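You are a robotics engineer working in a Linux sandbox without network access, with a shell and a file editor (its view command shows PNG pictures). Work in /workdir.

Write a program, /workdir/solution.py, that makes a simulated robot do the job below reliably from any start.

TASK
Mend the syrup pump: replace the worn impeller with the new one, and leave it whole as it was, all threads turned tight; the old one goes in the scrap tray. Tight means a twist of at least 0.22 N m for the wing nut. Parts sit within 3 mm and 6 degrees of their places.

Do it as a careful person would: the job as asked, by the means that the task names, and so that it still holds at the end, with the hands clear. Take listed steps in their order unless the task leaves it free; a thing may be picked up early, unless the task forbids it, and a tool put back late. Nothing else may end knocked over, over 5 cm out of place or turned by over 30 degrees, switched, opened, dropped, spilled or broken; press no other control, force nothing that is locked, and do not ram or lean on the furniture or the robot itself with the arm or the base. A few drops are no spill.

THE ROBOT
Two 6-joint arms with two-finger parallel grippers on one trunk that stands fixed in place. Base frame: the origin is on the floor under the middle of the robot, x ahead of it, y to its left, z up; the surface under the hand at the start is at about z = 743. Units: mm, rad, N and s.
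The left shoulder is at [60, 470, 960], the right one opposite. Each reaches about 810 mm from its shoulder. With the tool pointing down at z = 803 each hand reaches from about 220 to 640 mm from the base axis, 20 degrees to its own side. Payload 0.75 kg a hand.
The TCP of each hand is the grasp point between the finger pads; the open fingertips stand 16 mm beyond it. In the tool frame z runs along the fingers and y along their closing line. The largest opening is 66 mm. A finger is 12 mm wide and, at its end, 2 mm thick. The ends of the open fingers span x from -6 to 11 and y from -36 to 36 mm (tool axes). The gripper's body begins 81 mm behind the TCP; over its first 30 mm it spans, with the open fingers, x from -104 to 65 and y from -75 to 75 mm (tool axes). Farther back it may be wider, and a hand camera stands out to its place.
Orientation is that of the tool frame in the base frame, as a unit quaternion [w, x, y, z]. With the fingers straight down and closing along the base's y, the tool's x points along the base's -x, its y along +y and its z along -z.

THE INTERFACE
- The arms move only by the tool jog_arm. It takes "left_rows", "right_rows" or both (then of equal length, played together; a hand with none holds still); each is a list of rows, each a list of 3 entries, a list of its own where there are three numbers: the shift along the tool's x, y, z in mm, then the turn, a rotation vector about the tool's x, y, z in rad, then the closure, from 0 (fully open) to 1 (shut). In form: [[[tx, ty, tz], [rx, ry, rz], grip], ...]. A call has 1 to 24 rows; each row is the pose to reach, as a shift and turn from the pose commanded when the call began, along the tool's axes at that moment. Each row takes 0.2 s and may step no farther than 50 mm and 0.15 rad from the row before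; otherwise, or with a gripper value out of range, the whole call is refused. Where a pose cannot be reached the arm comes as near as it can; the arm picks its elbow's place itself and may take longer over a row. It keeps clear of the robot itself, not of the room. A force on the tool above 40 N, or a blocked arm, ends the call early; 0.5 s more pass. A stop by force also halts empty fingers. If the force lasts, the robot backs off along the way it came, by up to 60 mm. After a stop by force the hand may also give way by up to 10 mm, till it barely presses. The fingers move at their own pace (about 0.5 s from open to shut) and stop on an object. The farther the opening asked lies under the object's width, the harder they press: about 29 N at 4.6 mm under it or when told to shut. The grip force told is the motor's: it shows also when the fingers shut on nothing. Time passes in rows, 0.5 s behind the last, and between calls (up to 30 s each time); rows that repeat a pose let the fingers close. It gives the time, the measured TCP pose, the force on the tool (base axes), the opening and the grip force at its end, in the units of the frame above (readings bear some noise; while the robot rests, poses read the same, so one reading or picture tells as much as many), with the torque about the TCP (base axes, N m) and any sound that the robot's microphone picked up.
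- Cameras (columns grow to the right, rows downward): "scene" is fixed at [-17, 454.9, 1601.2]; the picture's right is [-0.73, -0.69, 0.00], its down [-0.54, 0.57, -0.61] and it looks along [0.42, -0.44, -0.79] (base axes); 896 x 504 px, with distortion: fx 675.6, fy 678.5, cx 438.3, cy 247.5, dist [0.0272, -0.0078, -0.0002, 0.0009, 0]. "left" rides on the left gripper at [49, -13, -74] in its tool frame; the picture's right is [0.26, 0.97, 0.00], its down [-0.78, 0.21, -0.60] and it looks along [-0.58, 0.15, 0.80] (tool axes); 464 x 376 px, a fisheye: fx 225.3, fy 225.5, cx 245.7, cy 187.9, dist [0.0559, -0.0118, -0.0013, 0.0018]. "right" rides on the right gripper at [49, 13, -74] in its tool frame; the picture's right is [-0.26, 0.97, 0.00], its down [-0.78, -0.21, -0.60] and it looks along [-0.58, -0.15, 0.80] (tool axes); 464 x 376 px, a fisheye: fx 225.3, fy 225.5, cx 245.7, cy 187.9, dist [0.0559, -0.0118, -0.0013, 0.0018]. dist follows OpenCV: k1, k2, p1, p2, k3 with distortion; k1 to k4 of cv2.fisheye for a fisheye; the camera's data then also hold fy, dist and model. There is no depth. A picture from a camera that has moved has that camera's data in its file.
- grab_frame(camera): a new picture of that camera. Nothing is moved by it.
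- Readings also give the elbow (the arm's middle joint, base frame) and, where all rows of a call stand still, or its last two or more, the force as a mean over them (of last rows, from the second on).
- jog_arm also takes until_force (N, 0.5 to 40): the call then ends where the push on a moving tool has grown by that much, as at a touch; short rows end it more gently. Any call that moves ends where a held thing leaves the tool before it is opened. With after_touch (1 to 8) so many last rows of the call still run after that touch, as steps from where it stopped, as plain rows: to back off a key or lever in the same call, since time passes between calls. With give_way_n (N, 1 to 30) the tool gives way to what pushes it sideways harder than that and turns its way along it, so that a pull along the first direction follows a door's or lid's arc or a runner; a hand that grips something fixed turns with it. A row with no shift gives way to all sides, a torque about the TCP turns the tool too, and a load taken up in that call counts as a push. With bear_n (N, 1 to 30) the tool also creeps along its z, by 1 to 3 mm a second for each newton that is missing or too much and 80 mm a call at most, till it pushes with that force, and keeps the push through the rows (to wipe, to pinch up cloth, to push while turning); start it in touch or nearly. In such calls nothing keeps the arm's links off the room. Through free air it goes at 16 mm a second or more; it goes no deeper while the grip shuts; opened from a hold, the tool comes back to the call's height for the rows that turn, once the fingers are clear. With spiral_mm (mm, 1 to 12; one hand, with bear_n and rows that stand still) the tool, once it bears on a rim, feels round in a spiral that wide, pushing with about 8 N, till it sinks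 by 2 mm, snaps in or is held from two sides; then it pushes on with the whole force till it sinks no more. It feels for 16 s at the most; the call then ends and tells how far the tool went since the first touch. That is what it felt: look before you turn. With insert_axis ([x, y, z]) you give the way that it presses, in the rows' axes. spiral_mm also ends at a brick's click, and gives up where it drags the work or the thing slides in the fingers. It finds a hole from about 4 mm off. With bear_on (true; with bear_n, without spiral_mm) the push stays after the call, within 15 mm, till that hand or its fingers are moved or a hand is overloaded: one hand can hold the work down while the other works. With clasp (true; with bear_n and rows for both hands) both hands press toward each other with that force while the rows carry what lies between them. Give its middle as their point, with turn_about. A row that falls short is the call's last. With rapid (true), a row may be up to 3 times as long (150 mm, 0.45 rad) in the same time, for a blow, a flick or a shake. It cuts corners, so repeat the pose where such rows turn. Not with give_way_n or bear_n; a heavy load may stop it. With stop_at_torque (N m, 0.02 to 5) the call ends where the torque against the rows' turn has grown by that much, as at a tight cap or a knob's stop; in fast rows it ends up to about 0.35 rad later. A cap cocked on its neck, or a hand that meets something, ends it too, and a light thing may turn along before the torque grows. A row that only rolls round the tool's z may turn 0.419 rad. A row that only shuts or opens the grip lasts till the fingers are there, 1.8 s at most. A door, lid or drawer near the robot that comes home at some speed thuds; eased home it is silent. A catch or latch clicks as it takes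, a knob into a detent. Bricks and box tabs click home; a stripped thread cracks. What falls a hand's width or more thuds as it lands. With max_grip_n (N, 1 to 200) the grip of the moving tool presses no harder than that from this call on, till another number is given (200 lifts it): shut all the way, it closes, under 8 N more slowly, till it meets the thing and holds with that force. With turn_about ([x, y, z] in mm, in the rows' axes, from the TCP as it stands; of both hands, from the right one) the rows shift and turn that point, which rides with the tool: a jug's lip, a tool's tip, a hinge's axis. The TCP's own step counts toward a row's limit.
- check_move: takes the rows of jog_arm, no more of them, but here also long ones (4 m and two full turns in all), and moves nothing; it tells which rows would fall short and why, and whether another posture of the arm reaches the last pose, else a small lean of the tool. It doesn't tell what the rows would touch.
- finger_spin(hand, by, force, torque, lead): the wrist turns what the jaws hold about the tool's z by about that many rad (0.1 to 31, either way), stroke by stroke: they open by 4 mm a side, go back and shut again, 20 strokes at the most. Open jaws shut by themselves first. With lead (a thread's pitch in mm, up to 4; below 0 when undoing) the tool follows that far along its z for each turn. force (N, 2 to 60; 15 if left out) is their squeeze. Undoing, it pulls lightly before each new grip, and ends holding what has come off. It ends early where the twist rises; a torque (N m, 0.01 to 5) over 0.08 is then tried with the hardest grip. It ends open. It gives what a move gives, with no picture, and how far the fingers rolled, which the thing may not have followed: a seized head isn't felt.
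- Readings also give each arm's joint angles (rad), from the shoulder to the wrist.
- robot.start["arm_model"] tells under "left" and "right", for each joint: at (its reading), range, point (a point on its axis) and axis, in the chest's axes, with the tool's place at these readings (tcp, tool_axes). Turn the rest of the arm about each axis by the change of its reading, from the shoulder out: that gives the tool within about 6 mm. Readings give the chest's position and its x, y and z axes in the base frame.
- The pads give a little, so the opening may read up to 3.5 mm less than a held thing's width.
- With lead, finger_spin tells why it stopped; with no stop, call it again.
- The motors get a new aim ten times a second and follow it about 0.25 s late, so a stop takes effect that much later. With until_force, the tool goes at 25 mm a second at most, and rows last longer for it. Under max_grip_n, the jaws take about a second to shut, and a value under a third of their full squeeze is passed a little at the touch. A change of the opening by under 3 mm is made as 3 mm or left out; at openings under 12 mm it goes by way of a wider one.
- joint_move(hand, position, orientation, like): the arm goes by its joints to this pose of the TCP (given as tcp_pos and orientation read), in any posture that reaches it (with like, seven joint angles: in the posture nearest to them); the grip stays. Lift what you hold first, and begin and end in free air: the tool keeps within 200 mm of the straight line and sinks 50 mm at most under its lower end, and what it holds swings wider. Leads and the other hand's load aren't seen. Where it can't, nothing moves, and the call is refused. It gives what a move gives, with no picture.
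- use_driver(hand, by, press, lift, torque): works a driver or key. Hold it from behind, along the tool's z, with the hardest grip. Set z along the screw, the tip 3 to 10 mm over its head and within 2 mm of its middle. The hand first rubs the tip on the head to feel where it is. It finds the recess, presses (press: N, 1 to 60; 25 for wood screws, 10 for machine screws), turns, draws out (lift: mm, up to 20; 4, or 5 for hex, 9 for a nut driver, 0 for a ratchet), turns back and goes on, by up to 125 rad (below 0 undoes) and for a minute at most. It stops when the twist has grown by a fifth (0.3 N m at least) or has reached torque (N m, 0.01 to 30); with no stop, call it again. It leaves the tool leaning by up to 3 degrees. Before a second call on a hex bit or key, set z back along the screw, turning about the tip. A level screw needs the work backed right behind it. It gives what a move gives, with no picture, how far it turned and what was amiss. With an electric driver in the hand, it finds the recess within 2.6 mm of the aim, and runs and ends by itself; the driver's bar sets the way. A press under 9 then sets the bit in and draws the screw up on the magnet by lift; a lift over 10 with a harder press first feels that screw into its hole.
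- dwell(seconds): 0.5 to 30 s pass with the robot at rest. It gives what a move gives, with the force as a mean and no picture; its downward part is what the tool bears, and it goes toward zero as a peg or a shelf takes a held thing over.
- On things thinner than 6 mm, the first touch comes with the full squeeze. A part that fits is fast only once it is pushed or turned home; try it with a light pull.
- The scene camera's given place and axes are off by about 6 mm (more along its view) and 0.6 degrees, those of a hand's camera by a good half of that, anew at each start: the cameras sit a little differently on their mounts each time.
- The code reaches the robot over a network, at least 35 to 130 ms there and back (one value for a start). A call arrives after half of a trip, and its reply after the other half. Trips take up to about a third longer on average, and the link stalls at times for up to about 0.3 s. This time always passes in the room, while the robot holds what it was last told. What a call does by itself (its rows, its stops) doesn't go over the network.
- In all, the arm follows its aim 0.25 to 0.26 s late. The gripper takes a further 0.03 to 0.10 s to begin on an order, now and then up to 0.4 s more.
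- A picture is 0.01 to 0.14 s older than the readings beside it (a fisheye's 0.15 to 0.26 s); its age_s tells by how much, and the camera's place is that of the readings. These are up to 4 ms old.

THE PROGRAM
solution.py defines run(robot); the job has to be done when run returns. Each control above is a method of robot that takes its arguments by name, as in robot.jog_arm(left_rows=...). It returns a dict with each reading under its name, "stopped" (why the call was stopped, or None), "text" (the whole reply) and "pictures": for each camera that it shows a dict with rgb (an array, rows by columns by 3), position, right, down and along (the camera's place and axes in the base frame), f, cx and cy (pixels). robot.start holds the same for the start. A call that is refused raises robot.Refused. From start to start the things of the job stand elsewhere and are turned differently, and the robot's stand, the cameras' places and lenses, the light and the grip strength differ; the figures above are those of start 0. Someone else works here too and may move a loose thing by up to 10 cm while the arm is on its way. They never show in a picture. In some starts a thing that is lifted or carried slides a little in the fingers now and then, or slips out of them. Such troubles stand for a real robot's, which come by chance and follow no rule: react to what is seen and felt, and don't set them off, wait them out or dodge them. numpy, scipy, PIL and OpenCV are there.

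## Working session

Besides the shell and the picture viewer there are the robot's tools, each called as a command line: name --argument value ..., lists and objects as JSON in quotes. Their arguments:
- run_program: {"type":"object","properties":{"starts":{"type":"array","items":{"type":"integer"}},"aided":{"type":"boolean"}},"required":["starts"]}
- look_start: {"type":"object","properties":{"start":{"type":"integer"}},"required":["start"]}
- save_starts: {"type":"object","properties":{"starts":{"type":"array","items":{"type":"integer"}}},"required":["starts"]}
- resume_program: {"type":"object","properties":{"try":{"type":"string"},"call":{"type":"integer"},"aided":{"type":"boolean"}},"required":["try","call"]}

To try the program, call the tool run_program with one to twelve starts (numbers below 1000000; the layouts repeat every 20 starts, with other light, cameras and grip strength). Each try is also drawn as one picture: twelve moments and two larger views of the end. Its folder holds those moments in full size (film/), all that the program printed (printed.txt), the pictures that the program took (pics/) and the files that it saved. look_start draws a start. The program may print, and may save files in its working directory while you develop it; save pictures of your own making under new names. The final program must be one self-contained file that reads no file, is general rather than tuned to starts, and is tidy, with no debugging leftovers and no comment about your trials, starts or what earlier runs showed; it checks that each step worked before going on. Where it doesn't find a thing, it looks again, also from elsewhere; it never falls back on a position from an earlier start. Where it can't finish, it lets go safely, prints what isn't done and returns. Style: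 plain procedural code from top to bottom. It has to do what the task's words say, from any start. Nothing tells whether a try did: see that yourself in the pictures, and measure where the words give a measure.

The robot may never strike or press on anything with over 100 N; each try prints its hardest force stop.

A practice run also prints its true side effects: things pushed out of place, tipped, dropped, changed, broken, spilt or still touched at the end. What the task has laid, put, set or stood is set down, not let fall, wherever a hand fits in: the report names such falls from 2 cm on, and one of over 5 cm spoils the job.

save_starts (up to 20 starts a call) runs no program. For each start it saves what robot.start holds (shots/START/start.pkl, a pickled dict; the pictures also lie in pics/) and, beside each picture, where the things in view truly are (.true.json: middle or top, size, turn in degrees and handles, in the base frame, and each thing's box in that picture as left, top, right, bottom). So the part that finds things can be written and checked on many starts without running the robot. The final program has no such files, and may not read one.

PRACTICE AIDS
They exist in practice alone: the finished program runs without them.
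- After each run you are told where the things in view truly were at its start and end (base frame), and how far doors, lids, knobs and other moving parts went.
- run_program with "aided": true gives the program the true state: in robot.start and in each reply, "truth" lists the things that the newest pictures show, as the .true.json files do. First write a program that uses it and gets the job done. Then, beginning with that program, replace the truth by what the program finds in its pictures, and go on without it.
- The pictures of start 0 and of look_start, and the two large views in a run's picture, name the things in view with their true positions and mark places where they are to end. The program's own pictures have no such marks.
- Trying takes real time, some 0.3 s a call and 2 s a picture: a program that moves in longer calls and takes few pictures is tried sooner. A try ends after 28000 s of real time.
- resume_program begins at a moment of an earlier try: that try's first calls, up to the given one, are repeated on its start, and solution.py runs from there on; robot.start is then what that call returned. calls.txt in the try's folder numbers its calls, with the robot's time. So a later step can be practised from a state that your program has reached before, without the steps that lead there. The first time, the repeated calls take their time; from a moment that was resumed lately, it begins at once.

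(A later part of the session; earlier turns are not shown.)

```bash
cd /workdir && cat src/f_work.py
```

```text
# ---------------------------------------------------------------- handling parts

def make_part(name, shape, hold, girth, period, seat, depth, seated=True):
    """A part that is gripped at height hold, where it is girth wide, and that looks the same every period.

    seat is its place in the pump's frame, into which it slides by depth; pose is where it was last seen.
    held is its pose in the hand, and lay, after a makeshift grip, how it is to be laid down.
    """
    return SimpleNamespace(name=name, shape=shape, hold=hold, girth=girth, period=period, seat=seat, depth=depth,
                           seated=seated, pose=None, held=None, lay=None, dropped=False)


def arm_at(job, part):
    """The arm that works at a part's seat: the right one, if it gets there with its fingers upright."""
    point = (job.pump @ part.seat)[:3, 3]
    left, right = job.arms
    return right if stretch(right, point) < max(545, stretch(left, point)) else left


def tumbled(part):
    return bool(tilt_of(rigid(part.pose)) > 0.5)


def turned_like(part, pose, other):
    """Of the poses in which a part looks the same, the one that is turned most like another."""
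    turned = yaw_of(pose) - yaw_of(other)
    return pose @ turn(z=wrap(turned, part.period) - turned)


def over_seat(job, part):
    """Whether a part is so near its seat that it may have sunk onto it."""
    return norm(gap(part.pose, job.pump @ part.seat)[:3]) < part.depth + 1


def footing(part):
    """The frame on the table under a tumbled part, with x toward the part's top."""
    corners = apply(part.pose, np.vstack(part.shape.solids))
    return standing([*corners[:, :2].mean(0), corners[:, 2].min(), np.arctan2(part.pose[1, 2], part.pose[0, 2])])


def pump_bodies(job):
    return [(job.shape, job.pump), (NUT_BULK, job.pump)]


def loose_bodies(job, part):
    """The loose parts but this one, as (shape, pose) bodies."""
    return [(other.shape, other.pose) for other in job.parts if other is not part and not other.seated]


def obstacles(job, part):
    return pump_bodies(job) + loose_bodies(job, part)


def hand_room(pose, width, bodies):
    """How far the open hand stays from these bodies on its way straight down to a pose."""
    fingers = [apply(side, FINGER_BULK.edges[:, :3]) for side in finger_poses(width)]
    points = np.vstack([apply(shift(z=z) @ pose, np.vstack([PALM, *fingers])) for z in range(0, 140, 10)])
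    return min((apply(inv(at), points) @ faces[:, :3].T + faces[:, 3]).max(1).min()
               for shape, at in bodies for faces in shape.planes)


def workable(job, arm, part, pose, width):
    """Whether the open hand gets to a pose clear of other things, with a bent wrist and off its end stops."""
    angles = joints_for(arm, pose)
    return (overreach(arm, pose) < -10 and angles[1] < 1.15 and angles[4] > 0.3 and abs(angles[5]) < 2.7
            and hand_room(pose, width, obstacles(job, part)) > 6)


def see_part(job, view, part):
    """Update a part's pose from a close view. Gives whether it is still about there."""
    if part.seated:
        part.pose = job.pump @ part.seat
        return True
    start, rests, tilt = part.pose, [np.eye(4)], 0.04
    if tumbled(part):
        start, rests = sized(footing(part), job.scale), part.shape.tumbles
    elif tilt_of(rigid(start)) < 0.06:
        start, tilt = sized(standing([*start[:3, 3], yaw_of(start)]), job.scale), 0.004
    near, fits = np.arange(-12, 12.1, 1.5), []
    nudges = to_poses(grid(near, near, [-4, 0, 4], [0], [0], np.arange(-3, 4) * 1.5 / part.shape.radius))
    for rest in rests:
        fits += [fit_shape(view, part.shape, start @ rest, [2.5, 2.5, 3, tilt, tilt, 0.08], (8, 6, 4, 3, 2), tries=12),
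                 search_shape(view, part.shape, start @ nudges @ rest, [1.5, 1.5, 3, tilt, tilt, 0.05])]
    pose, share = max(fits, key=lambda fit: fit[1])[:2]
    note("see", part.name, share, share, to_six(inv(part.pose) @ pose), tilt_of(rigid(pose)))
    show(view, [(part.shape, pose)])
    if share > 0.37:
        part.pose = pose
    return share > 0.37


def likely_places(job, view, part):
    """The places on the table below a view where the colours suit a part, and nothing else is known to be."""
    busy = 1 - bare(view)
    sign = {"wing nut": view.gold, "worn impeller": view.brown * busy,
            "new impeller": (1 - view.brown) * busy, "cover": cv2.dilate(busy, np.ones((25, 25)))}[part.name]
    points = CELLS[norm(CELLS - view.camera[:2, 3]) < 230]
    points = np.c_[points, np.full(len(points), job.table + 4)]
    tops = points + part.hold * UP
    keep = sample(cv2.blur(sign, (9, 9)), project(view, apply(inv(view.camera), tops))[:, None])[:, 0] > 0.3
    keep &= ~hidden(view, tops, pump_bodies(job))
    for shape, pose in loose_bodies(job, part):
        keep &= norm(points[:, :2] - pose[:2, 3]) > 1.4 * shape.radius
    return points[keep]


def spot_part(job, view, part, points, rests):
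    """Search a view from above for a part that rests in these ways at these points. Gives poses with their shares."""
    poses, merit, found = [], [], []
    if not len(points) or not rests:
        return found
    overhead = SimpleNamespace(**{**vars(view), "camera": pointing([0, 0, 300], 0.0), "blockers": []})
    places = to_poses(np.c_[points, 0 * points])
    for rest in rests:
        edges = outline(overhead, part.shape, rest)
        edges = edges[abs(edges[:, 3:6] @ rest[2, :3]) < 0.7]
        for yaw in np.arange(48) * np.pi / 24 if tilt_of(rest) else np.arange(16) * part.period / 16:
            poses.append(sized(turn(z=yaw), job.scale) @ rest)
            merit.append(edge_merit(view, edges, places @ poses[-1], 0.8))
    merit = np.array(merit)
    while len(found) < 4 and merit.max() > 0.1:
        k, j = np.unravel_index(merit.argmax(), merit.shape)
        note("merit", merit.max(), points[j])
        merit[:, norm(points - points[j]) < 8] = 0
        tilt = 0.02 if part.shape is NUT else 0.12
        found.append(fit_shape(view, part.shape, places[j] @ poses[k], [2, 2, 3, tilt, tilt, 0.08], tries=10)[:2])
    return found


def sight_part(job, arm, part):
    """Look at a loose part from as close as the hand safely gets. Gives whether it is there."""
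    for above in (65, 100, 140, 180):
        pose = viewpoint(arm, part.pose[:3, 3], part.hold + above, 20)
        if hand_room(pose, arm.width, obstacles(job, part)) > 15:
            break
    travel(job, arm, pose)
    return see_part(job, look(job, arm), part)


def stations(job, near):
    """Places from which to survey the table, the nearest first, each with its arm."""
    places = [near[:2] + step for step in ([0, 0], [0, -200], [0, 200], [110, 0], [-110, 0], [0, -400], [0, 400])]
    return [(job.arms[int(y < 0)], [np.clip(x, 340, 480), y]) for x, y in places if abs(y) < 820]


def find_part(job, part):
    """Search the table for a loose part, outward from where it was last. A doubtful find gets a closer look."""
    last = part.pose
    for arm, middle in stations(job, last[:3, 3]):
        views, found = survey(job, arm, middle), [(last, 0.0)]
        for rests in ([np.eye(4)], part.shape.tumbles):
            for view in views:
                found += spot_part(job, view, part, likely_places(job, view, part), rests)
            pose, share = max(found, key=lambda fit: fit[1])
            if share > 0.5:
                break
        note("find", part.name, pose[:3, 3], tilt_of(rigid(pose)), share, sorted(round(float(f[1]), 2) for f in found)[::-1])
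        part.pose = turned_like(part, pose, last)
        if share > 0.5 or (share > 0.27 and sight_part(job, arm, part)):
            return
    part.pose = last
    raise Failed("the %s is nowhere to be seen" % part.name)


def find_on_pump(job, part):
    """Search the top of the pump for a part that has dropped. Gives whether it lies there."""
    arm, near = arm_at(job, part), np.arange(-70, 71, 2.5)
    travel(job, arm, viewpoint(arm, job.pump[:3, 3], 100, 10))
    points = grid(near, near, part.seat[2, 3] + np.linspace(0, part.depth, 3))
    points = points[norm(points[:, :2]) < (70 if part.shape is NUT else 36)]
    for nut in job.nuts:
        points = points[norm(points[:, :2] - nut.seat[:2, 3]) >= 20 * nut.seated]
    found = spot_part(job, look(job, arm), part, apply(job.pump, points), [np.eye(4)])
    pose, share = max(found, key=lambda fit: fit[1], default=(part.pose, 0))
    note("on pump", part.name, share, to_six(inv(job.pump @ part.seat) @ pose))
    if share > 0.42:
        part.pose = turned_like(part, pose, part.pose)
    return share > 0.42


def tray_middle(job):
    """The middle of the scrap tray's floor on the map, or None."""
    red = cv2.morphologyEx(np.uint8(job.ground[..., 2] > 0.25), cv2.MORPH_OPEN, np.ones((6, 6)))
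    for contour in cv2.findContours(red, cv2.RETR_EXTERNAL, cv2.CHAIN_APPROX_SIMPLE)[0]:
        if cv2.minEnclosingCircle(contour)[1] * CELL < 125:
            cv2.fillConvexPoly(red, cv2.convexHull(contour), 1)
    room = clearance(cv2.morphologyEx(red, cv2.MORPH_CLOSE, np.ones((7, 7))))
    note("tray", room.max(), CELLS[room > room.max() - 12].mean(0))
    return np.r_[CELLS[room > room.max() - 12].mean(0), job.table + 4] if room.max() > 42 else None


def find_tray(job):
    for arm, middle in stations(job, job.pump[:2, 3] + [90, 280]):
        survey(job, arm, middle)
        if tray_middle(job) is not None:
            return tray_middle(job)
    raise Failed("the scrap tray is nowhere to be seen")


def grip_pose(part, pose, heading, lean=0.0):
    """The tool pose that grips a part at this pose, the fingers leaning out toward the heading."""
    return (rigid(pose @ shift(z=part.hold)) @ turn(z=heading - yaw_of(pose)) @ turn(y=np.pi - lean)
            @ shift(0 if part.shape is NUT else -1, 0, -10))


def heading_for(arm, part, pose, twist=0.0):
    """The heading in line with the part that comes nearest to this twist of the wrist."""
    wanted = bearing(arm, pose[:3, 3]) + twist
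    return wanted + wrap(yaw_of(pose) - wanted, part.period)


def chart(job, view):
    """Enter in the map of the table how bare, blue and red it looks below this view."""
    height = view.camera[2, 3] - job.table
    points = np.dstack([CELLS, np.full(CELLS.shape[:2], job.table + 4)])
    shown = norm(CELLS - view.camera[:2, 3]) < 1.3 * height
    shown[shown] = ~hidden(view, points[shown], [(job.shape, job.pump), *carried(view)])
    shown = clearance(shown) > CELL + 0.035 * height
    pixels = project(view, apply(inv(view.camera), points[shown]))
    job.ground[shown] = sample(np.dstack([bare(view), view.blue, view.red]), pixels[:, None])[:, 0]


def survey(job, arm, middle):
    """Views of the table round a point, from high above."""
    views = []
    for back in (70, -20):
        travel(job, arm, pointing([max(middle[0] - back, 290), middle[1], job.table + 250], 0.0))
        views.append(look(job, arm))
        chart(job, views[-1])
    return views


def on_board(job):
    return cv2.blur(job.ground[..., 1], (7, 7)) > 0.5


def room_for(job, part):
    """For each cell of the map, how far a part that stood there would be from anything else.

    The cover's ears may hang over the edge of the board.
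    """
    room = clearance(job.ground[..., 0] > 0.5)
    if part.shape is COVER:
        without_lines = cv2.morphologyEx(job.ground[..., 0], cv2.MORPH_CLOSE, np.ones((5, 5)))
        room = np.where(on_board(job), np.minimum(room + 24, clearance(without_lines > 0.5)), room)
    for shape, pose in loose_bodies(job, part):
        room = np.minimum(room, norm(CELLS - pose[:2, 3]) - shape.radius * job.scale)
    return room - part.shape.radius * job.scale


def free_spot(job, arm, part):
    """A bare place for a part in easy reach: the cover shows best on the board, the rest on the table.

    Nuts keep off the place that the cover will need. What the other arm may need goes where both get to it.
    """
    room, board = room_for(job, part), on_board(job)
    from_pump, from_arm = norm(CELLS - job.pump[:2, 3]), norm(CELLS - arm.shoulder[:2])
    if part.shape is NUT and job.worn.seated:
        taken = free_spot(job, arm_at(job, job.cover), job.cover)
        room = np.minimum(room, norm(CELLS - taken[:2]) - (COVER.radius + part.shape.radius) * job.scale)
    if part is job.worn or arm is not (job.arms[1] if part is job.new else arm_at(job, part)):
        from_arm = np.max([norm(CELLS - either.shoulder[:2]) for either in job.arms], axis=0) - 160
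    fit = (room > 6) & (from_pump > 200) & (abs(from_arm - 390) < 110) & (abs(CELLS[..., 0] - 385) < 75)
    if not fit.any():
        raise Failed("there is no room to put down the " + part.name)
    cost = (0.3 * from_pump + 0.5 * abs(CELLS[..., 0] - 385) + 8 * np.maximum(30 - room, 0)
            + 2 * np.maximum(from_arm - 420, 0) + 100 * (board != (part.shape is COVER)))
    cell = np.unravel_index(np.where(fit, cost, np.inf).argmin(), cost.shape)
    return np.r_[CELLS[cell], job.table + 8 * board[cell]]


def lean_for(arm, part, pose, rise):
    """The lean of the fingers with which the arm gets to a part at this pose and this much above it.

    A slight lean is better than a nearly straight elbow.
    """
    for lean in np.arange(0, 0.66, 0.02):
        grip = shift(z=rise) @ grip_pose(part, pose, bearing(arm, pose[:3, 3]), lean)
        if overreach(arm, grip) < min(70 * lean - 35, 0):
            return lean
    return np.inf


def shut_on(job, arm, part):
    """Shut the fingers. Gives whether they hold the part where they should."""
    width = set_opening(job, arm, 0)
    note("shut", part.name, width, job.reading[arm.name + "_finger_force"])
    return 0.68 * part.girth < width < part.girth * job.scale + 2.5


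def see_held(job, arm, view):
    """Measure how the load sits in the fingers. Gives whether it shows there."""
    part, pinch, fits = arm.load, shift(z=10), []
    centred = shift(y=-apply(part.held, [0, 0, part.hold])[1]) @ part.held
    for swings in ([0], [-0.24, -0.16, -0.08, 0.08, 0.16, 0.24]):
        slips = to_poses(grid(np.arange(-4, 4.1), [0], np.arange(-6, 12.1, 1.5), [0], swings,
                              np.arange(-7, 8) * 1.4 / part.shape.radius))
        fits.append(search_shape(view, part.shape, view.tool @ pinch @ slips @ inv(pinch) @ centred,
                                 [1, 0.7, 1.5, 0.02, 0.02, 0.05]))
        pose, share = max(fits, key=lambda fit: fit[1])
        if share > 0.45:
            break
    note("held", share, to_six(inv(view.tool @ part.held) @ pose))
    show(view, [(part.shape, pose), (job.shape, job.pump)])
    if share > 0.35:
        part.held = inv(view.tool) @ pose
    return share > 0.35


def pull(job, arm, rise, *forces, wiggles=0):
    """Pull on what is gripped, with these forces in turn. Gives whether it came up."""
    goal = shift(z=rise) @ tool_pose(job, arm)
    came = any(slide(job, arm, goal, force, 2.5, wiggles, way=1) == 0 for force in forces)
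    ease(job, arm)
    return came


def pick_up(job, arm, part, aside=0.0, lean=0.0):
    """Grip a part, with the hand turned this far aside from it, and lift it clear."""
    if arm.load is part:
        return
    for attempt in range(10):
        arm.width, on_table = part.girth + 26, part.pose[2, 3] < job.table + 50
        ahead = bearing(arm, part.pose[:3, 3])
        heading = ahead + wrap(yaw_of(part.pose) + aside - ahead, 2 * np.pi if part.shape is COVER else part.period)
        slant = lean_for(arm, part, part.pose, 12 + part.depth * over_seat(job, part))
        grip = inv(part.pose) @ grip_pose(part, part.pose, heading, min(max(lean, slant), 0.66))
        cramped = on_table and hand_room(part.pose @ grip, arm.width, obstacles(job, part)) < 4
        if not part.seated and (tumbled(part) or cramped or slant == np.inf):
            retrieve(job, part)
            continue
        travel(job, arm, shift(z=50) @ part.pose @ grip)
        for above, near in ((8, 2.0), (0, 1.1)):
            if not see_part(job, (anchor if part.seated else look)(job, arm), part):
                find_part(job, part)
                break
            settle(job, arm, shift(z=above) @ part.pose @ grip, near, 1.3 * near, 5)
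        else:
            if shut_on(job, arm, part):
                arm.load, part.held, part.lay = part, inv(grip), None
                if over_seat(job, part) and not pull(job, arm, part.depth + 3, 10, 14, 19, 25, wiggles=6):
                    raise Failed("the %s doesn't come out" % part.name)
                part.seated = False
                move(job, arm, raised(arm, arm.goal, arm.goal[2, 3] + 30), step=12)
                return
            set_opening(job, arm, part.girth + 26)
    raise Failed("the fingers don't get hold of the " + part.name)


def let_go(job, arm):
    ease(job, arm)
    part = arm.load
    part.pose, arm.load = tool_pose(job, arm) @ part.held, None
    set_opening(job, arm, max(part.girth, opening(job, arm)) + 18)
    move(job, arm, raised(arm, arm.goal, arm.goal[2, 3] + 35), step=12)


def hover(job, arm, seat, above):
    """Bring the load exactly over its seat in the pump. Gives the tool's pose with the load seated."""
    part = arm.load
    travel(job, arm, job.pump @ shift(z=above + 22) @ seat @ inv(part.held))
    for extra, near in ((4, 1.0), (0, 0.6)):
        see_held(job, arm, anchor(job, arm))
        goal = job.pump @ shift(z=above + extra) @ seat @ inv(part.held)
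        if overreach(arm, goal) > 3:
            put_aside(job, arm)
            raise Failed("the %s has swung in the fingers" % part.name)
        settle(job, arm, goal, near, 1.3, 5)
    return job.pump @ seat @ inv(part.held)


def place_at(job, arm, spot):
    """The load's pose on a spot, turned so that the hand has room there, also to stand it up later."""
    part, places = arm.load, []
    lay = grounded(part.shape.solids, sized(np.eye(4) if part.lay is None else part.lay, job.scale))
    for twist in (0, 0.5, -0.5, 1, -1, 1.5, -1.5, 2, -2, 2.5, -2.5):
        places.append(standing([*spot, twist - to_polar(arm, shift(*spot) @ lay @ inv(part.held))[5]]) @ lay)
        laid = SimpleNamespace(**{**vars(part), "pose": places[-1]})
        poses = [laid.pose @ inv(part.held), *makeshift_grips(laid)[:tumbled(laid)]]
        if all(workable(job, arm, part, pose, 56) for pose in poses):
            return places[-1]
    return places[0]


def carry_over(job, arm, spot):
    """Hold the load over a spot and chart what lies round it. Gives the load's pose on the spot."""
    place = place_at(job, arm, spot)
    travel(job, arm, shift(z=60) @ place @ inv(arm.load.held))
    view = look(job, arm)
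    see_held(job, arm, view)
    if arm.load.lay is None:
        chart(job, view)
    return place


def set_down(job, arm, place):
    """Lower the load at a place till it stands, and let go."""
    goal = place @ inv(arm.load.held)
    move(job, arm, raised(arm, shift(z=28) @ goal, 0), rest=1)
    settle(job, arm, shift(z=8) @ goal, 2.5, 2.5, 4)
    if slide(job, arm, shift(z=-18) @ goal, 6, 2) == 0:
        raise Failed("nothing bears the " + arm.load.name)
    let_go(job, arm)


def put_aside(job, arm):
    """Stand the load, if there is one, on a free spot."""
    if not arm.load:
        return
    for attempt in range(4):
        spot = free_spot(job, arm, arm.load)
        place = carry_over(job, arm, spot)
        note("aside", spot, room_for(job, arm.load)[norm(CELLS - spot[:2]) < CELL].min())
        if room_for(job, arm.load)[norm(CELLS - spot[:2]) < CELL].min() > 2:
            set_down(job, arm, place)
            return
    raise Failed("there is no room to put down the " + arm.load.name)


def makeshift_grips(part):
    """Tool poses that grip a tumbled or cramped part. The first leans far enough to stand a tumbled one up."""
    if tumbled(part):
        point, heading = apply(part.pose, [0, 0, max(part.hold, 14)]) - 7 * UP, yaw_of(footing(part))
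        point[2] = max(point[2], footing(part)[2, 3])
    else:
        point, heading = apply(part.pose, [0, 0, part.hold - 5]), yaw_of(part.pose)
    return [pointing(point, heading + k * np.pi / 2) @ turn(y=-lean) @ shift(-3 - 5 * np.sign(lean), 0, -15.5)
            for lean, ks in ((-0.66, [0]), *[(lean, [0, 2, 1, 3]) for lean in (0, 0.3, -0.3, 0.6, -0.6)]) for k in ks]


def retrieve(job, part):
    """Take a tumbled, cramped or far part to a free spot: upright if the grip allows, and else as it lay."""
    arm = min(job.arms, key=lambda arm: stretch(arm, part.pose[:3, 3]))
    arm.width = 56
    if not sight_part(job, arm, part):
        find_part(job, part)
        return
    for k, pose in list(enumerate(makeshift_grips(part)))[not tumbled(part):]:
        if workable(job, arm, part, pose, 56) and hand_room(pose, 56, [(part.shape, part.pose)]) > 1:
            break
    else:
        raise Failed("the hand can't get at the " + part.name)
    note("retrieve", k, part.pose[:3, 3], tilt_of(rigid(part.pose)), joints_for(arm, pose))
    travel(job, arm, raised(arm, pose, job.pump[2, 3] + 95))
    move(job, arm, raised(arm, shift(z=35) @ pose, 0), step=15, rest=3)
    for above in (18, 6):
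        if not see_part(job, look(job, arm), part):
            move(job, arm, raised(arm, arm.goal, job.pump[2, 3] + 95))
            return
        pose = makeshift_grips(part)[k]
        settle(job, arm, shift(z=above) @ pose, 1.5, 2.0, 5)
    slide(job, arm, shift(z=-4 * (part.shape is NUT)) @ pose, 4)
    ease(job, arm)
    width = set_opening(job, arm, 0)
    note("pinch", width, gap(pose, tool_pose(job, arm)))
    if width < 5:
        raise Failed("the fingers don't get hold of the " + part.name)
    arm.load, part.held, part.lay = part, inv(tool_pose(job, arm)) @ part.pose, np.eye(4)
    if tumbled(part):
        part.lay = turn(y=-1.56 * (k == 0)) @ inv(footing(part)) @ rigid(part.pose)
    move(job, arm, raised(arm, arm.goal, job.pump[2, 3] + 95), step=15)
    put_aside(job, arm)
```

```bash
cd /workdir && cat src/d_motion.py
```

```text
# ---------------------------------------------------------------- the arms

def pointing(point, heading, lean=(0.0, 0.0)):
    """A tool pose with the fingers down and the hand camera looking toward the heading."""
    return shift(*point) @ turn(*lean[:2]) @ turn(z=heading) @ turn(y=np.pi)


def bearing(arm, point):
    return np.arctan2(point[1] - arm.shoulder[1], point[0] - arm.shoulder[0])


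def stretch(arm, point):
    return norm(point[:2] - arm.shoulder[:2])


def to_polar(arm, pose):
    """Bearing, stretch, height, lean about x and y, and wrist roll of a tool pose."""
    point, back = pose[:3, 3], -pose[:3, 2]
    lean = unit(np.cross(UP, back)) * np.arctan2(norm(back[:2]), back[2])
    heading = yaw_of(turn(*-lean) @ pose @ turn(y=np.pi))
    return np.r_[bearing(arm, point), stretch(arm, point), point[2], lean[:2], wrap(heading - bearing(arm, point))]


def from_polar(arm, polar):
    point = arm.shoulder[:2] + polar[1] * np.array([np.cos(polar[0]), np.sin(polar[0])])
    return pointing([*point, polar[2]], polar[0] + polar[5], polar[3:5])


def forward(arm, angles):
    """The tool's pose at these joint angles, and its Jacobian."""
    model, pose, points, axes = arm.model, arm.chest, [], []
    for j, angle in zip(JOINTS, angles):
        point, axis = np.array(model["point"][j]), unit(np.array(model["axis"][j]))
        points.append(apply(pose, point))
        axes.append(pose[:3, :3] @ axis)
        pose = pose @ shift(*point) @ turn(*axis * (angle - model["at"][j])) @ shift(*-point)
    pose = pose @ shift(*model["tcp"]) @ arm.tool_turn
    return pose, np.c_[np.cross(axes, pose[:3, 3] - points), 200 * np.array(axes)].T


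def gap(pose, goal):
    """Shift and turn from a pose to a goal in base axes, the turn as an arc of 200 mm radius."""
    return np.r_[goal[:3, 3] - pose[:3, 3], 200 * to_six(rigid(goal @ inv(pose)))[3:]]


def joints_for(arm, pose):
    """Joint angles, elbow up, that put the tool at this pose."""
    polar = to_polar(arm, pose)
    way = np.sign(arm.model["axis"][0][2])
    angles = np.array([way * polar[0], 0.2, 1.8, 0.0, 1.1, -way * polar[5]])
    for _ in range(30):
        now, jacobian = forward(arm, angles)
        miss = gap(now, pose)
        if norm(miss) < 0.01:
            break
        angles += np.clip(np.linalg.solve(jacobian.T @ jacobian + 25 * np.eye(6), jacobian.T @ miss), -0.4, 0.4)
    return angles


def read_pose(job, arm):
    w, x, y, z = job.reading[arm.name + "_orientation"]
    return shift(*job.reading[arm.name + "_tcp_pos"]) @ turn(*Rotation.from_quat([x, y, z, w]).as_rotvec())


def read_joints(job, arm):
    return np.array(job.reading[arm.name + "_joint angles"])[JOINTS]


def opening(job, arm):
    return job.reading[arm.name + "_grip_width"]


def joint_error(arm, angles, offsets):
    """What takes a pose as read to the pose as it truly is."""
    return forward(arm, angles + offsets)[0] @ inv(forward(arm, angles)[0])


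def tool_pose(job, arm):
    return joint_error(arm, read_joints(job, arm), arm.offsets) @ read_pose(job, arm)


def push_on(job, arm, way):
    """The force that resists the tool on its way up (1) or down (-1), less the joints' friction."""
    return -way * (job.reading[arm.name + "_ft_force"][2] + 1) - max(1.3e5 * arm.drag[1], 4)


def twist_on(job, arm):
    """The torque with which the work resists being done up, with the wrist's friction in it."""
    return job.reading[arm.name + "_ft_torque"][2]


def make_arm(job, name):
    """An arm's model and state.

    offsets take its joint readings to the truth, and bias takes wanted readings to commands.
    drag is how far a command has to lead a joint, for each mm of stretch; way is where each last went.
    goal is the true pose last asked for, and aim the pose that was commanded for it.
    """
    model = job.reading["arm_model"][name]
    chest = shift(*job.reading["chest position"]) @ turn(*to_six_of_axes(job.reading["chest axes"]))
    arm = SimpleNamespace(
        name=name, model=model, chest=chest, tool_turn=turn(*to_six_of_axes(model["tool_axes"])),
        shoulder=apply(chest, model["point"][1]), offsets=np.zeros(6), calibration=np.zeros(6),
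        drag=np.zeros(6), width=66.0, cast=None, parked=False, load=None)
    accept_pose(job, arm)
    arm.given_mount = inv(arm.aim) @ make_view(job.reading["pictures"][name]).camera
    arm.mount = arm.given_mount
    return arm


def accept_pose(job, arm):
    """Start commanding afresh from where the arm stands."""
    arm.aim, arm.goal, arm.trail = read_pose(job, arm), tool_pose(job, arm), read_joints(job, arm)
    arm.bias, arm.way = np.zeros(6), np.zeros(6)


def to_six_of_axes(axes):
    return Rotation.from_matrix(np.transpose(axes)).as_rotvec()


def call(job, control, **arguments):
    reply = getattr(job.robot, control)(**arguments)
    if "left_tcp_pos" in reply:
        job.reading = reply
    return reply


def jog(job, arm, aims, **options):
    """Play commanded poses, one a row. Raises Stopped if the robot ends them early."""
    for k in range(0, len(aims), 24):
        steps = [to_six(inv(arm.aim) @ aim).round(5) for aim in aims[k:k + 24]]
        rows = [[s[:3].tolist(), s[3:].tolist(), float(np.clip(1 - arm.width / 66, 0, 1))] for s in steps]
        reply = call(job, "jog_arm", **{arm.name + "_rows": rows}, **options)
        arm.aim = arm.aim @ to_pose(steps[-1])
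        if reply["stopped"] or "out of reach" in reply["text"]:
            accept_pose(job, arm)
            raise Stopped(reply["stopped"] or "the %s arm fell short" % arm.name)


def drive(job, arm, poses, rest=1, press=0.0):
    """Go through true poses, one a row, leading the joints by their drag and by an upward press. Then rest."""
    aims, strain = [], press * GIVE * forward(arm, read_joints(job, arm))[1][2]
    for pose in poses:
        angles = joints_for(arm, pose) - arm.offsets + arm.bias
        arm.way = np.where(abs(angles - arm.trail) > 0.0011, np.sign(angles - arm.trail), arm.way)
        arm.trail = np.clip(arm.trail, angles - 0.001, angles + 0.001)
        aim = forward(arm, angles + strain + arm.way * arm.drag * stretch(arm, pose[:3, 3]))[0]
        last = (aims or [arm.aim])[-1]
        step = to_six(inv(last) @ aim)
        count = int(max(norm(step[:3]) / 48, norm(step[3:]) / 0.148)) + 1
        aims += [last @ to_pose(step * (k + 1) / count) for k in range(count)]
    arm.goal, arm.parked = poses[-1], False
    jog(job, arm, aims + aims[-1:] * rest)


def path(arm, start, end, step):
    """Poses from start to end, swung round the shoulder and clear of the wrist's end stop."""
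    a, b = to_polar(arm, start), to_polar(arm, end)
    d = b - a
    length = norm(d[:3] * [max(a[1], b[1]), 1, 1])
    count = int(max(length / step, (abs(d[0] + d[5]) + norm(d[3:5])) / 0.135)) + 1
    return [from_polar(arm, a + d * (k + 1) / count) for k in range(count)]


def move(job, arm, *poses, step=25.0, rest=2):
    """Go through these true poses, easing into the last."""
    rows = [arm.goal]
    for pose in poses:
        rows += path(arm, rows[-1], pose, step)
    drive(job, arm, rows[1:-1] + path(arm, *rows[-2:], min(step, 9)), rest)


def correct(job, arm, gain, height=True):
    """Add a share of the tool's miss to the bias; with the height left alone, the heavy joints rest."""
    jacobian = forward(arm, read_joints(job, arm))[1]
    miss = gap(tool_pose(job, arm), arm.goal)
    used = np.array([True, height, height, True, True, True])
    weights = np.array([1, 1, height, 0.1, 0.1, 0.3])
    arm.bias[used] += gain * np.linalg.lstsq(jacobian[:, used] * weights[:, None], miss * weights, rcond=None)[0]


def keep_on_line(job, arm):
    """Add the tool's miss to the bias, all but its miss in height."""
    miss = gap(tool_pose(job, arm), arm.goal) * [0.6, 0.6, 0, 0.8, 0.8, 0.5]
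    arm.bias += np.linalg.solve(forward(arm, read_joints(job, arm))[1], miss)


def settle(job, arm, goal, across=1.0, along=1.2, tries=8):
    """Move to a pose nearby and correct till the tool is there. Gives whether it got there."""
    for k in range(tries + 1):
        miss = gap(tool_pose(job, arm), goal)
        level = abs(miss[2]) < along and norm(miss[3:5]) < 4
        there = level and norm(miss[:2]) < across and abs(miss[5]) < 6 * across
        if there or k == tries:
            note("settle", k, miss.round(1))
            arm.bias += joints_for(arm, arm.goal) - joints_for(arm, goal)
            arm.goal = goal
            return there
        correct(job, arm, 0.75 if k else 1.0, height=k == 0 or not level)
        move(job, arm, goal, step=8, rest=1)


def wiggle(pose, size, phase):
    """Poses that circle round this one and twist to and fro about the vertical."""
    point = pose[:3, 3]
    return [shift(*point + size * np.array([np.cos(a + phase), np.sin(a + phase), 0]))
            @ turn(z=0.025 * size * np.sin(2 * a)) @ shift(*-point) @ pose for a in np.arange(1, 8) * 0.9]


def slide(job, arm, goal, force, step=1.5, wiggles=0, way=-1):
    """Go straight down (-1) or up (1) to a pose with about this force at most, wiggling where the way is barred.

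    Gives how far short it ends; the tool then still presses.
    """
    short, press, barred, stuck = way * gap(tool_pose(job, arm), goal)[2], 0.0, 0, False
    while short > 0 and barred < wiggles + 2 and abs(job.reading[arm.name + "_ft_force"][2]) < 34:
        if press < 5 and not stuck:
            keep_on_line(job, arm)
        pose = shift(z=way * (step - short)) @ goal
        shake = wiggle(pose, min(1 + 0.4 * barred, 3.5), 2.4 * barred) if wiggles and stuck else []
        drive(job, arm, [*shake, pose], rest=1, press=way * press)
        gain, spare = short - way * gap(tool_pose(job, arm), goal)[2], force - push_on(job, arm, way)
        note("slide", round(press, 1), barred, gap(goal, tool_pose(job, arm)).round(1)[:3], job.reading[arm.name + "_ft_force"])
        short, press = short - gain, np.clip(press + min(step - 0.7 * gain, spare), 0, force + 10)
        stuck = spare < 1.5 or press == force + 10
        barred += stuck and gain < step / 2
    return max(short, 0)


def ease(job, arm):
    """Stop pressing, and stay at this height."""
    drive(job, arm, [shift(z=-gap(tool_pose(job, arm), arm.goal)[2]) @ arm.goal])


def roll(job, arm, angle, step=0.4, **options):
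    """Roll the wrist; a positive angle does a right-hand thread up."""
    count = int(abs(angle) / step) + 1
    arm.goal = arm.goal @ turn(z=angle)
    jog(job, arm, [arm.aim @ turn(z=angle * k / count) for k in [*range(1, count + 1), count]], **options)


def set_opening(job, arm, width, **options):
    arm.width = width
    jog(job, arm, [arm.aim], **options)
    return opening(job, arm)


def overreach(arm, pose):
    """How much too far out a tool pose lies for the arm; below zero it is in reach."""
    wrist = apply(pose, [0, 0, -200]) - arm.shoulder
    return norm(wrist[:2]) - np.sqrt(590 ** 2 - wrist[2] ** 2)


def raised(arm, pose, height):
    """The pose at this height at least, drawn in toward the shoulder as far as that needs."""
    pose = shift(z=max(height - pose[2, 3], 0)) @ pose
    return shift(*unit(arm.shoulder[:2] - pose[:2, 3]) * max(overreach(arm, pose), 0)) @ pose


def travel(job, arm, goal):
    """Go up, across and down to a pose, with the other arm out of the way."""
    for other in job.arms:
        if other is not arm:
            park(job, other)
    clear = job.pump[2, 3] + 95
    if norm(gap(arm.goal, goal)[:2]) < 40:
        clear = min(clear, max(arm.goal[2, 3], goal[2, 3]))
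    move(job, arm, raised(arm, arm.goal, clear), raised(arm, goal, clear), raised(arm, goal, 0), step=30, rest=3)


def park(job, arm):
    if arm.parked:
        return
    home = pointing(arm.shoulder + [270, 90 * SIDE[arm.name], 90], 0.0)
    move(job, arm, raised(arm, arm.goal, job.pump[2, 3] + 110), home, step=35, rest=0)
    arm.parked = True
```

```bash
cd /workdir && cat src/g_nuts.py src/h_job.py src/z_debug.py
```

```text
# ---------------------------------------------------------------- the wing nuts

def twist_limit(arm):
    return 2.95 - abs(arm.calibration[5])


def room_to_roll(arm, way):
    return twist_limit(arm) + way * to_polar(arm, arm.goal)[5]


def see_nut(job, view, nut):
    """Find the nut on its stud. Gives how far it stands above the cover, infinite if it isn't there."""
    seat = job.pump @ nut.seat
    wings = grid([-16, -13, -10, 10, 13, 16], [0], [12, 20])
    poses = [seat @ shift(z=z) @ turn(z=a) for a in np.arange(0, np.pi, 0.1) for z in (0, 3, 6)]
    gold = sample(view.gold, np.array([project(view, apply(inv(view.camera) @ pose, wings)) for pose in poses])).mean(1)
    starts = [poses[k] for k in np.argsort(-gold)[[0, 2, 5, 9, 14, 20]]]
    pose, share, _ = max((fit_shape(view, NUT, start, [0.5, 0.5, 2, 0.005, 0.005, 0.12]) for start in starts),
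                         key=lambda fit: fit[1])
    note("nut", gold.max(), share, to_six(inv(seat) @ pose))
    show(view, [(job.shape, job.pump), (NUT, pose)])
    if share < 0.35:
        return np.inf
    nut.pose = pose
    return (inv(seat) @ pose)[2, 3]


def go_to_nut(job, arm, nut, way):
    seat = job.pump @ nut.seat
    arm.width = WING_ROOM * job.scale
    travel(job, arm, shift(z=42) @ grip_pose(nut, seat, bearing(arm, seat[:3, 3]) + 1.4 * way))


def line_up(job, arm, nut, way, slack=0.2):
    """Roll the open fingers about in line with the wings, with most room to turn this way. Gives the grip's pose."""
    limit, ahead = twist_limit(arm), bearing(arm, nut.pose[:3, 3])
    twist = heading_for(arm, nut, nut.pose, way * (limit + slack - np.pi / 2)) - ahead + way * 0.3
    goal = grip_pose(nut, nut.pose, ahead + np.clip(twist, -limit, limit))
    swing = to_polar(arm, arm.goal)[5] - to_polar(arm, goal)[5]
    if abs(swing) > 0.3:
        roll(job, arm, swing, stop_at_torque=0.4)
    return goal


def grip_nut(job, arm, nut, way):
    """From above the stud or round it, grip the nut's barrel with room to turn it this way. Gives its height."""
    for attempt in range(6):
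        height = see_nut(job, anchor(job, arm), nut)
        if height > 15:
            raise Failed("a wing nut doesn't show on its stud")
        before = arm.goal
        goal = shift(z=max(0, 2 - height)) @ line_up(job, arm, nut, way, min(0.3 + 0.06 * attempt, 0.42))
        far = norm(gap(before, goal)[:3]) > 12
        settle(job, arm, shift(z=6 * far) @ goal, 1.3 + far, 1.3 + far, 5)
        if far or abs(gap(before, goal)[5]) > 200:
            continue
        if shut_on(job, arm, nut):
            nut.held = inv(tool_pose(job, arm)) @ nut.pose
            return height
        set_opening(job, arm, WING_ROOM * job.scale)
    raise Failed("the fingers don't get hold of a wing nut")


def release_nut(job, arm, nut):
    """Take the strain off the wrist, and open the fingers wider than the wings."""
    if abs(twist_on(job, arm)) > 0.2:
        roll(job, arm, to_six(inv(arm.aim) @ read_pose(job, arm))[5])
    nut.pose, arm.load = tool_pose(job, arm) @ nut.held, None
    set_opening(job, arm, WING_ROOM * job.scale)


def undo_nut(job, arm, nut):
    """Turn a nut off its stud and lift it."""
    go_to_nut(job, arm, nut, -1)
    height = 0.0
    for stroke in range(20):
        seen = grip_nut(job, arm, nut, -1)
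        swing = room_to_roll(arm, -1)
        roll(job, arm, -swing, 0.4 if stroke else 0.2)
        height = max(height, seen) + PITCH * swing / (2 * np.pi)
        note("rolled", swing, opening(job, arm), job.reading[arm.name + "_ft_force"], job.reading[arm.name + "_ft_torque"])
        if height > 5.8 and pull(job, arm, 7, 6 if height < 9.5 else 9):
            arm.load, nut.seated = nut, False
            move(job, arm, shift(z=28) @ arm.goal, step=10)
            return
        release_nut(job, arm, nut)
        line_up(job, arm, nut, -1)
    raise Failed("a wing nut doesn't come off")


def take_off_nut(job, nut):
    arm = arm_at(job, nut)
    if nut.seated:
        undo_nut(job, arm, nut)
    put_aside(job, arm)


def sits_true(nut):
    """Whether the held nut lies on the wrist's axis, so that rolling doesn't make it wobble."""
    return tilt_of(rigid(nut.held)) > np.pi - 0.08 and norm(nut.held[:2, 3]) < 2 and 14 < nut.held[2, 3] < 21.5


def start_nut(job, arm, nut):
    """Set a nut on its stud and turn it till a light pull shows that the thread has taken."""
    for attempt in range(6):
        pick_up(job, arm, nut)
        stud = job.pump @ nut.seat
        yaw = bearing(arm, stud[:3, 3]) + twist_limit(arm) - 0.25 + yaw_of(turn(y=np.pi) @ nut.held)
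        goal = hover(job, arm, nut.seat @ turn(z=yaw - yaw_of(stud)), 11)
        note("true", to_six(nut.held @ turn(y=np.pi)), sits_true(nut))
        if not sits_true(nut) and attempt < 4:
            put_aside(job, arm)
            continue
        slide(job, arm, shift(z=2) @ goal, 5)
        roll(job, arm, room_to_roll(arm, 1), 0.25)
        note("start", gap(goal, tool_pose(job, arm))[:3], job.reading[arm.name + "_ft_force"], twist_on(job, arm), opening(job, arm))
        if not pull(job, arm, 8, 7):
            nut.seated = True
            release_nut(job, arm, nut)
            line_up(job, arm, nut, 1)
            return
    raise Failed("a wing nut doesn't take its thread")


def turn_till_tight(job, arm):
    """Turn the gripped nut slowly, as far as the wrist goes. Gives whether it got tight."""
    nudges = 0
    while twist_on(job, arm) < TIGHT:
        room = room_to_roll(arm, 1)
        if room < 0.03:
            return False
        try:
            if nudges:
                nudges -= 1
                roll(job, arm, 0.022)
            elif twist_on(job, arm) > 0.22:
                roll(job, arm, min(room, 0.5), 0.025, stop_at_torque=0.15)
            else:
                roll(job, arm, min(room, 1.8), 0.08, stop_at_torque=0.25)
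        except Stopped:
            nudges = 5
        note("slow", nudges, twist_on(job, arm), opening(job, arm), read_joints(job, arm)[5])
    return True


def put_on_nut(job, nut):
    arm = arm_at(job, nut)
    if nut.seated:
        go_to_nut(job, arm, nut, 1)
    else:
        start_nut(job, arm, nut)
    height, tight = np.inf, False
    for stroke in range(20):
        height = min(height, grip_nut(job, arm, nut, 1))
        if height > 2.9:
            roll(job, arm, room_to_roll(arm, 1), stop_at_torque=0.4)
        else:
            tight = turn_till_tight(job, arm)
        release_nut(job, arm, nut)
        if tight:
            height = min(height, see_nut(job, anchor(job, arm), nut))
            move(job, arm, shift(z=35) @ arm.goal, step=12)
            if height > 2.5:
                raise Failed("a wing nut binds before it is down")
            return
        line_up(job, arm, nut, 1)
    raise Failed("a wing nut doesn't get tight")


# ---------------------------------------------------------------- the cover and the impellers

def seen_on_seat(job, arm, part, starts=(np.eye(4),)):
    """How a part lies against its seat in the pump, or None if it doesn't show there."""
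    seat = job.pump @ part.seat
    view = anchor(job, arm, [(part.shape, seat)] * (job.shape is OPEN_PUMP))
    seat = job.pump @ part.seat
    pose, share, _ = max((fit_shape(view, part.shape, seat @ start, [0.4, 0.4, 2, 0.01, 0.01, 0.05],
                                    others=[(RIM, job.pump)], tries=3) for start in starts), key=lambda fit: fit[1])
    note("seat", part.name, share, to_six(inv(seat) @ pose))
    show(view, [(part.shape, pose), (RIM, job.pump)])
    return inv(seat) @ pose if share > 0.35 else None


def look_down_on_pump(job, arm):
    arm.width = 66
    place = job.pump @ shift(z=10)
    travel(job, arm, grip_pose(job.cover, place, bearing(arm, place[:3, 3]), lean_for(arm, job.cover, place, 0)))


def take_off_cover(job):
    arm = arm_at(job, job.cover)
    if job.cover.seated:
        survey(job, arm, free_spot(job, arm, job.cover))
        pick_up(job, arm, job.cover, bearing(arm, job.pump[:3, 3]) - yaw_of(job.pump))
    job.shape = OPEN_PUMP
    put_aside(job, arm)


def see_worn_impeller(job):
    """Learn from the worn impeller how the shaft is turned."""
    arm = arm_at(job, job.worn)
    look_down_on_pump(job, arm)
    seen = seen_on_seat(job, arm, job.worn, [turn(z=yaw) for yaw in np.arange(-0.5, 0.51, 0.1)])
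    if seen is None:
        raise Failed("the worn impeller doesn't show in the pump")
    job.worn.seat = job.new.seat = job.worn.seat @ turn(z=yaw_of(seen))
    job.worn.pose = job.pump @ job.worn.seat


def arm_for_scrap(job, tray):
    """The arm that takes the worn impeller to the tray with the least lean of its fingers, and that lean."""
    part = job.worn
    leans = [max(lean_for(arm, part, shift(*tray), 35), lean_for(arm, part, part.pose, 40)) for arm in job.arms]
    note("leans", leans)
    return job.arms[np.argmin(leans)], min(leans)


def pass_worn_impeller(job):
    """Where neither arm gets well to both pump and tray, stand the worn impeller between the arms."""
    arm, part = arm_at(job, job.worn), job.worn
    if part.seated and arm_for_scrap(job, find_tray(job))[1] > 0.3:
        survey(job, job.arms[0], [340, job.pump[1, 3] + 200])
        lean = lean_for(arm, part, shift(*free_spot(job, arm, part)), 35)
        pick_up(job, arm, part, bearing(arm, part.pose[:3, 3]) - yaw_of(part.pose), lean)
    put_aside(job, arm)


def scrap_worn_impeller(job):
    part = job.worn
    tray = find_tray(job)
    arm, lean = arm_for_scrap(job, tray)
    arm = next((other for other in job.arms if other.load), arm)
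    pick_up(job, arm, part, bearing(arm, part.pose[:3, 3]) - yaw_of(part.pose), lean)
    place = carry_over(job, arm, tray)
    again = tray_middle(job)
    if again is None or norm(again - tray) > 20:
        raise Failed("the scrap tray has moved")
    set_down(job, arm, shift(*(again - tray) / 2) @ place)
    move(job, arm, viewpoint(arm, tray, 130, 20), rest=3)
    view = look(job, arm)
    round_it = project(view, apply(inv(view.camera), part.pose[:3, 3] + lathe([(38, 0)])))
    note("in tray", sample(view.red, round_it[None]).mean())
    if not see_part(job, view, part) or sample(view.red, round_it[None]).mean() < 0.3:
        raise Failed("the worn impeller doesn't show in the scrap tray")


def put_in_impeller(job):
    arm, part = job.arms[1], job.new
    if part.seated:
        return
    pick_up(job, arm, part, bearing(arm, job.pump[:3, 3]) - yaw_of(job.pump @ part.seat),
            lean_for(arm, part, job.pump @ part.seat, 55))
    twist = to_polar(arm, job.pump @ part.seat @ inv(part.held))[5]
    goal = hover(job, arm, part.seat @ turn(z=wrap(twist, part.period) - twist), 31)
    if slide(job, arm, shift(z=19) @ goal, 7, 2, wiggles=10) > 2:
        raise Failed("the new impeller doesn't go onto the shaft")
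    slide(job, arm, shift(z=10) @ goal, 18, 3)
    part.seated = True
    let_go(job, arm)


def press_impeller_home(job):
    """Push on the hub with the fingertips, and see that the impeller is down."""
    arm, part = arm_at(job, job.new), job.new
    for attempt in range(4):
        look_down_on_pump(job, arm)
        seen = seen_on_seat(job, arm, part, [shift(z=z) for z in range(0, 25, 3)])
        if seen is None:
            raise Failed("the new impeller doesn't show in the pump")
        if attempt and seen[2, 3] < 1.2 + 0.4 * attempt:
            return
        top = job.pump @ part.seat @ shift(z=12.5)
        goal = grip_pose(part, top, bearing(arm, top[:3, 3]), lean_for(arm, part, top, 30)) @ shift(-2)
        settle(job, arm, shift(z=seen[2, 3] + 6) @ goal, 1.2, 2.0, 5)
        set_opening(job, arm, 13)
        slide(job, arm, shift(z=-4) @ goal, 26 + attempt, 2.5)
        ease(job, arm)
    raise Failed("the new impeller doesn't go home")


def put_on_cover(job):
    arm, part = arm_at(job, job.cover), job.cover
    pick_up(job, arm, part, bearing(arm, job.pump[:3, 3]) - yaw_of(job.pump),
            lean_for(arm, part, job.pump @ part.seat, 42))
    goal = hover(job, arm, part.seat, 19)
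    if slide(job, arm, shift(z=3) @ goal, 5, wiggles=12) > 0:
        raise Failed("the cover doesn't go over the studs")
    slide(job, arm, shift(z=-4) @ goal, 8, 2)
    part.seated = True
    let_go(job, arm)
    look_down_on_pump(job, arm)
    seen = seen_on_seat(job, arm, part, [shift(z=z) for z in range(0, 17, 4)])
    if seen is None or seen[2, 3] > 2.5:
        raise Failed("the cover doesn't lie flat")
    job.shape = SHUT_PUMP


def check_pump(job):
    """See from above that all three nuts are down on the cover."""
    arm = arm_at(job, job.cover)
    arm.width, doubtful = 66, job.nuts
    for twist in (0, 0.8, -0.8):
        travel(job, arm, viewpoint(arm, job.pump[:3, 3], 85, 20, twist))
        view = anchor(job, arm)
        doubtful = [nut for nut in doubtful if see_nut(job, view, nut) > 2.5]
        if not doubtful:
            return
    raise Failed("a wing nut doesn't show down on the cover")


# ---------------------------------------------------------------- the job

def take_stock(job):
    """List the parts, chart the table and find the new impeller before anything is opened."""
    for part in job.parts:
        if part.seated:
            part.pose = job.pump @ part.seat
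    left, right = job.arms
    if any(arm_at(job, nut) is left for nut in job.nuts):
        survey(job, left, left.shoulder[:2] + [325, -60])
        survey(job, left, left.shoulder[:2] + [325, 200])
    survey(job, right, right.shoulder[:2] + [325, -220])
    job.new.pose = shift(*right.shoulder[:2] + [325, 40], job.table)
    find_part(job, job.new)


def recover(job):
    """After a mishap, open the hands that carry nothing loose, and lift them clear."""
    for arm in job.arms:
        if arm.parked:
            continue
        ease(job, arm)
        part = arm.load
        if part:
            part.pose = tool_pose(job, arm) @ part.held
            part.dropped = opening(job, arm) < 2 and not part.seated
            if over_seat(job, part) and not part.seated and not part.dropped:
                part.seated = not pull(job, arm, 8, 8)
            if part.seated or part.dropped:
                arm.load = None
        if not arm.load:
            set_opening(job, arm, max(WING_ROOM * job.scale, opening(job, arm)))
        move(job, arm, raised(arm, arm.goal, min(arm.goal[2, 3] + 45, job.pump[2, 3] + 95)), step=8)


def tidy_up(job):
    """Lay down what is in a makeshift grip, find what has dropped, and take it off the pump if it lies there."""
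    for arm in job.arms:
        if arm.load and arm.load.lay is not None:
            put_aside(job, arm)
    for part in job.parts:
        if not part.dropped:
            continue
        arm = arm_at(job, part)
        if norm(gap(part.pose, job.pump)[:2]) < 130 and find_on_pump(job, part):
            pick_up(job, arm, part, bearing(arm, part.pose[:3, 3]) - yaw_of(part.pose))
            put_aside(job, arm)
        else:
            find_part(job, part)
        part.dropped = False


def persist(job, step, *arguments):
    """Do a step, trying anew after each mishap. Gives what keeps it from being done, or None."""
    trouble = None
    for attempt in range(5):
        try:
            if trouble:
                recover(job)
                tidy_up(job)
            step(job, *arguments)
            return None
        except (Failed, job.robot.Refused) as error:
            trouble = str(error)
            note("TROUBLE", step.__name__, trouble)
    return trouble


def list_steps(job):
    left, right = job.arms
    return [("calibrate the right arm", calibrate, right),
            ("calibrate the left arm", calibrate, left),
            ("find the new impeller", take_stock),
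            *[("take off wing nut %d" % k, take_off_nut, nut) for k, nut in enumerate(job.nuts, 1)],
            ("take off the cover", take_off_cover),
            ("find the worn impeller", see_worn_impeller),
            ("bring the worn impeller within reach of the tray", pass_worn_impeller),
            ("put the worn impeller in the scrap tray", scrap_worn_impeller),
            ("put the new impeller on the shaft", put_in_impeller),
            ("press the new impeller home", press_impeller_home),
            ("put the cover on", put_on_cover),
            *[("turn wing nut %d tight" % k, put_on_nut, nut) for k, nut in enumerate(job.nuts, 1)],
            ("see that the pump is whole", check_pump)]


def work(job, first=0):
    steps = list_steps(job)
    for k, (name, step, *arguments) in list(enumerate(steps))[first:]:
        checkpoint(job, "%d %s" % (k, name))
        trouble = persist(job, step, *arguments)
        if trouble:
            print("Gave up: %s. Not done: %s." % (trouble, "; ".join(rest[0] for rest in steps[k:])))
            persist(job, recover)
            break
    checkpoint(job, "99 end")
    for step in (put_aside, park):
        for arm in job.arms:
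            persist(job, step, arm)


def run(robot):
    job = start_job(robot)
    job.nuts = [make_part("wing nut", NUT, 7.5, 14.6, np.pi, stud, 8) for stud in STUDS]
    job.cover = make_part("cover", COVER, 20, 34, 2 * np.pi / 3, COVER_SEAT, 16)
    job.worn = make_part("worn impeller", IMPELLER, 37.5, 21, np.pi / 3, IMPELLER_SEAT, 28)
    job.new = make_part("new impeller", IMPELLER, 37.5, 21, np.pi / 3, IMPELLER_SEAT, 28, seated=False)
    job.parts = [*job.nuts, job.cover, job.worn, job.new]
    work(job)


def note(*a):
    pass


def show(*a, **k):
    pass


def checkpoint(*a):
    pass
```

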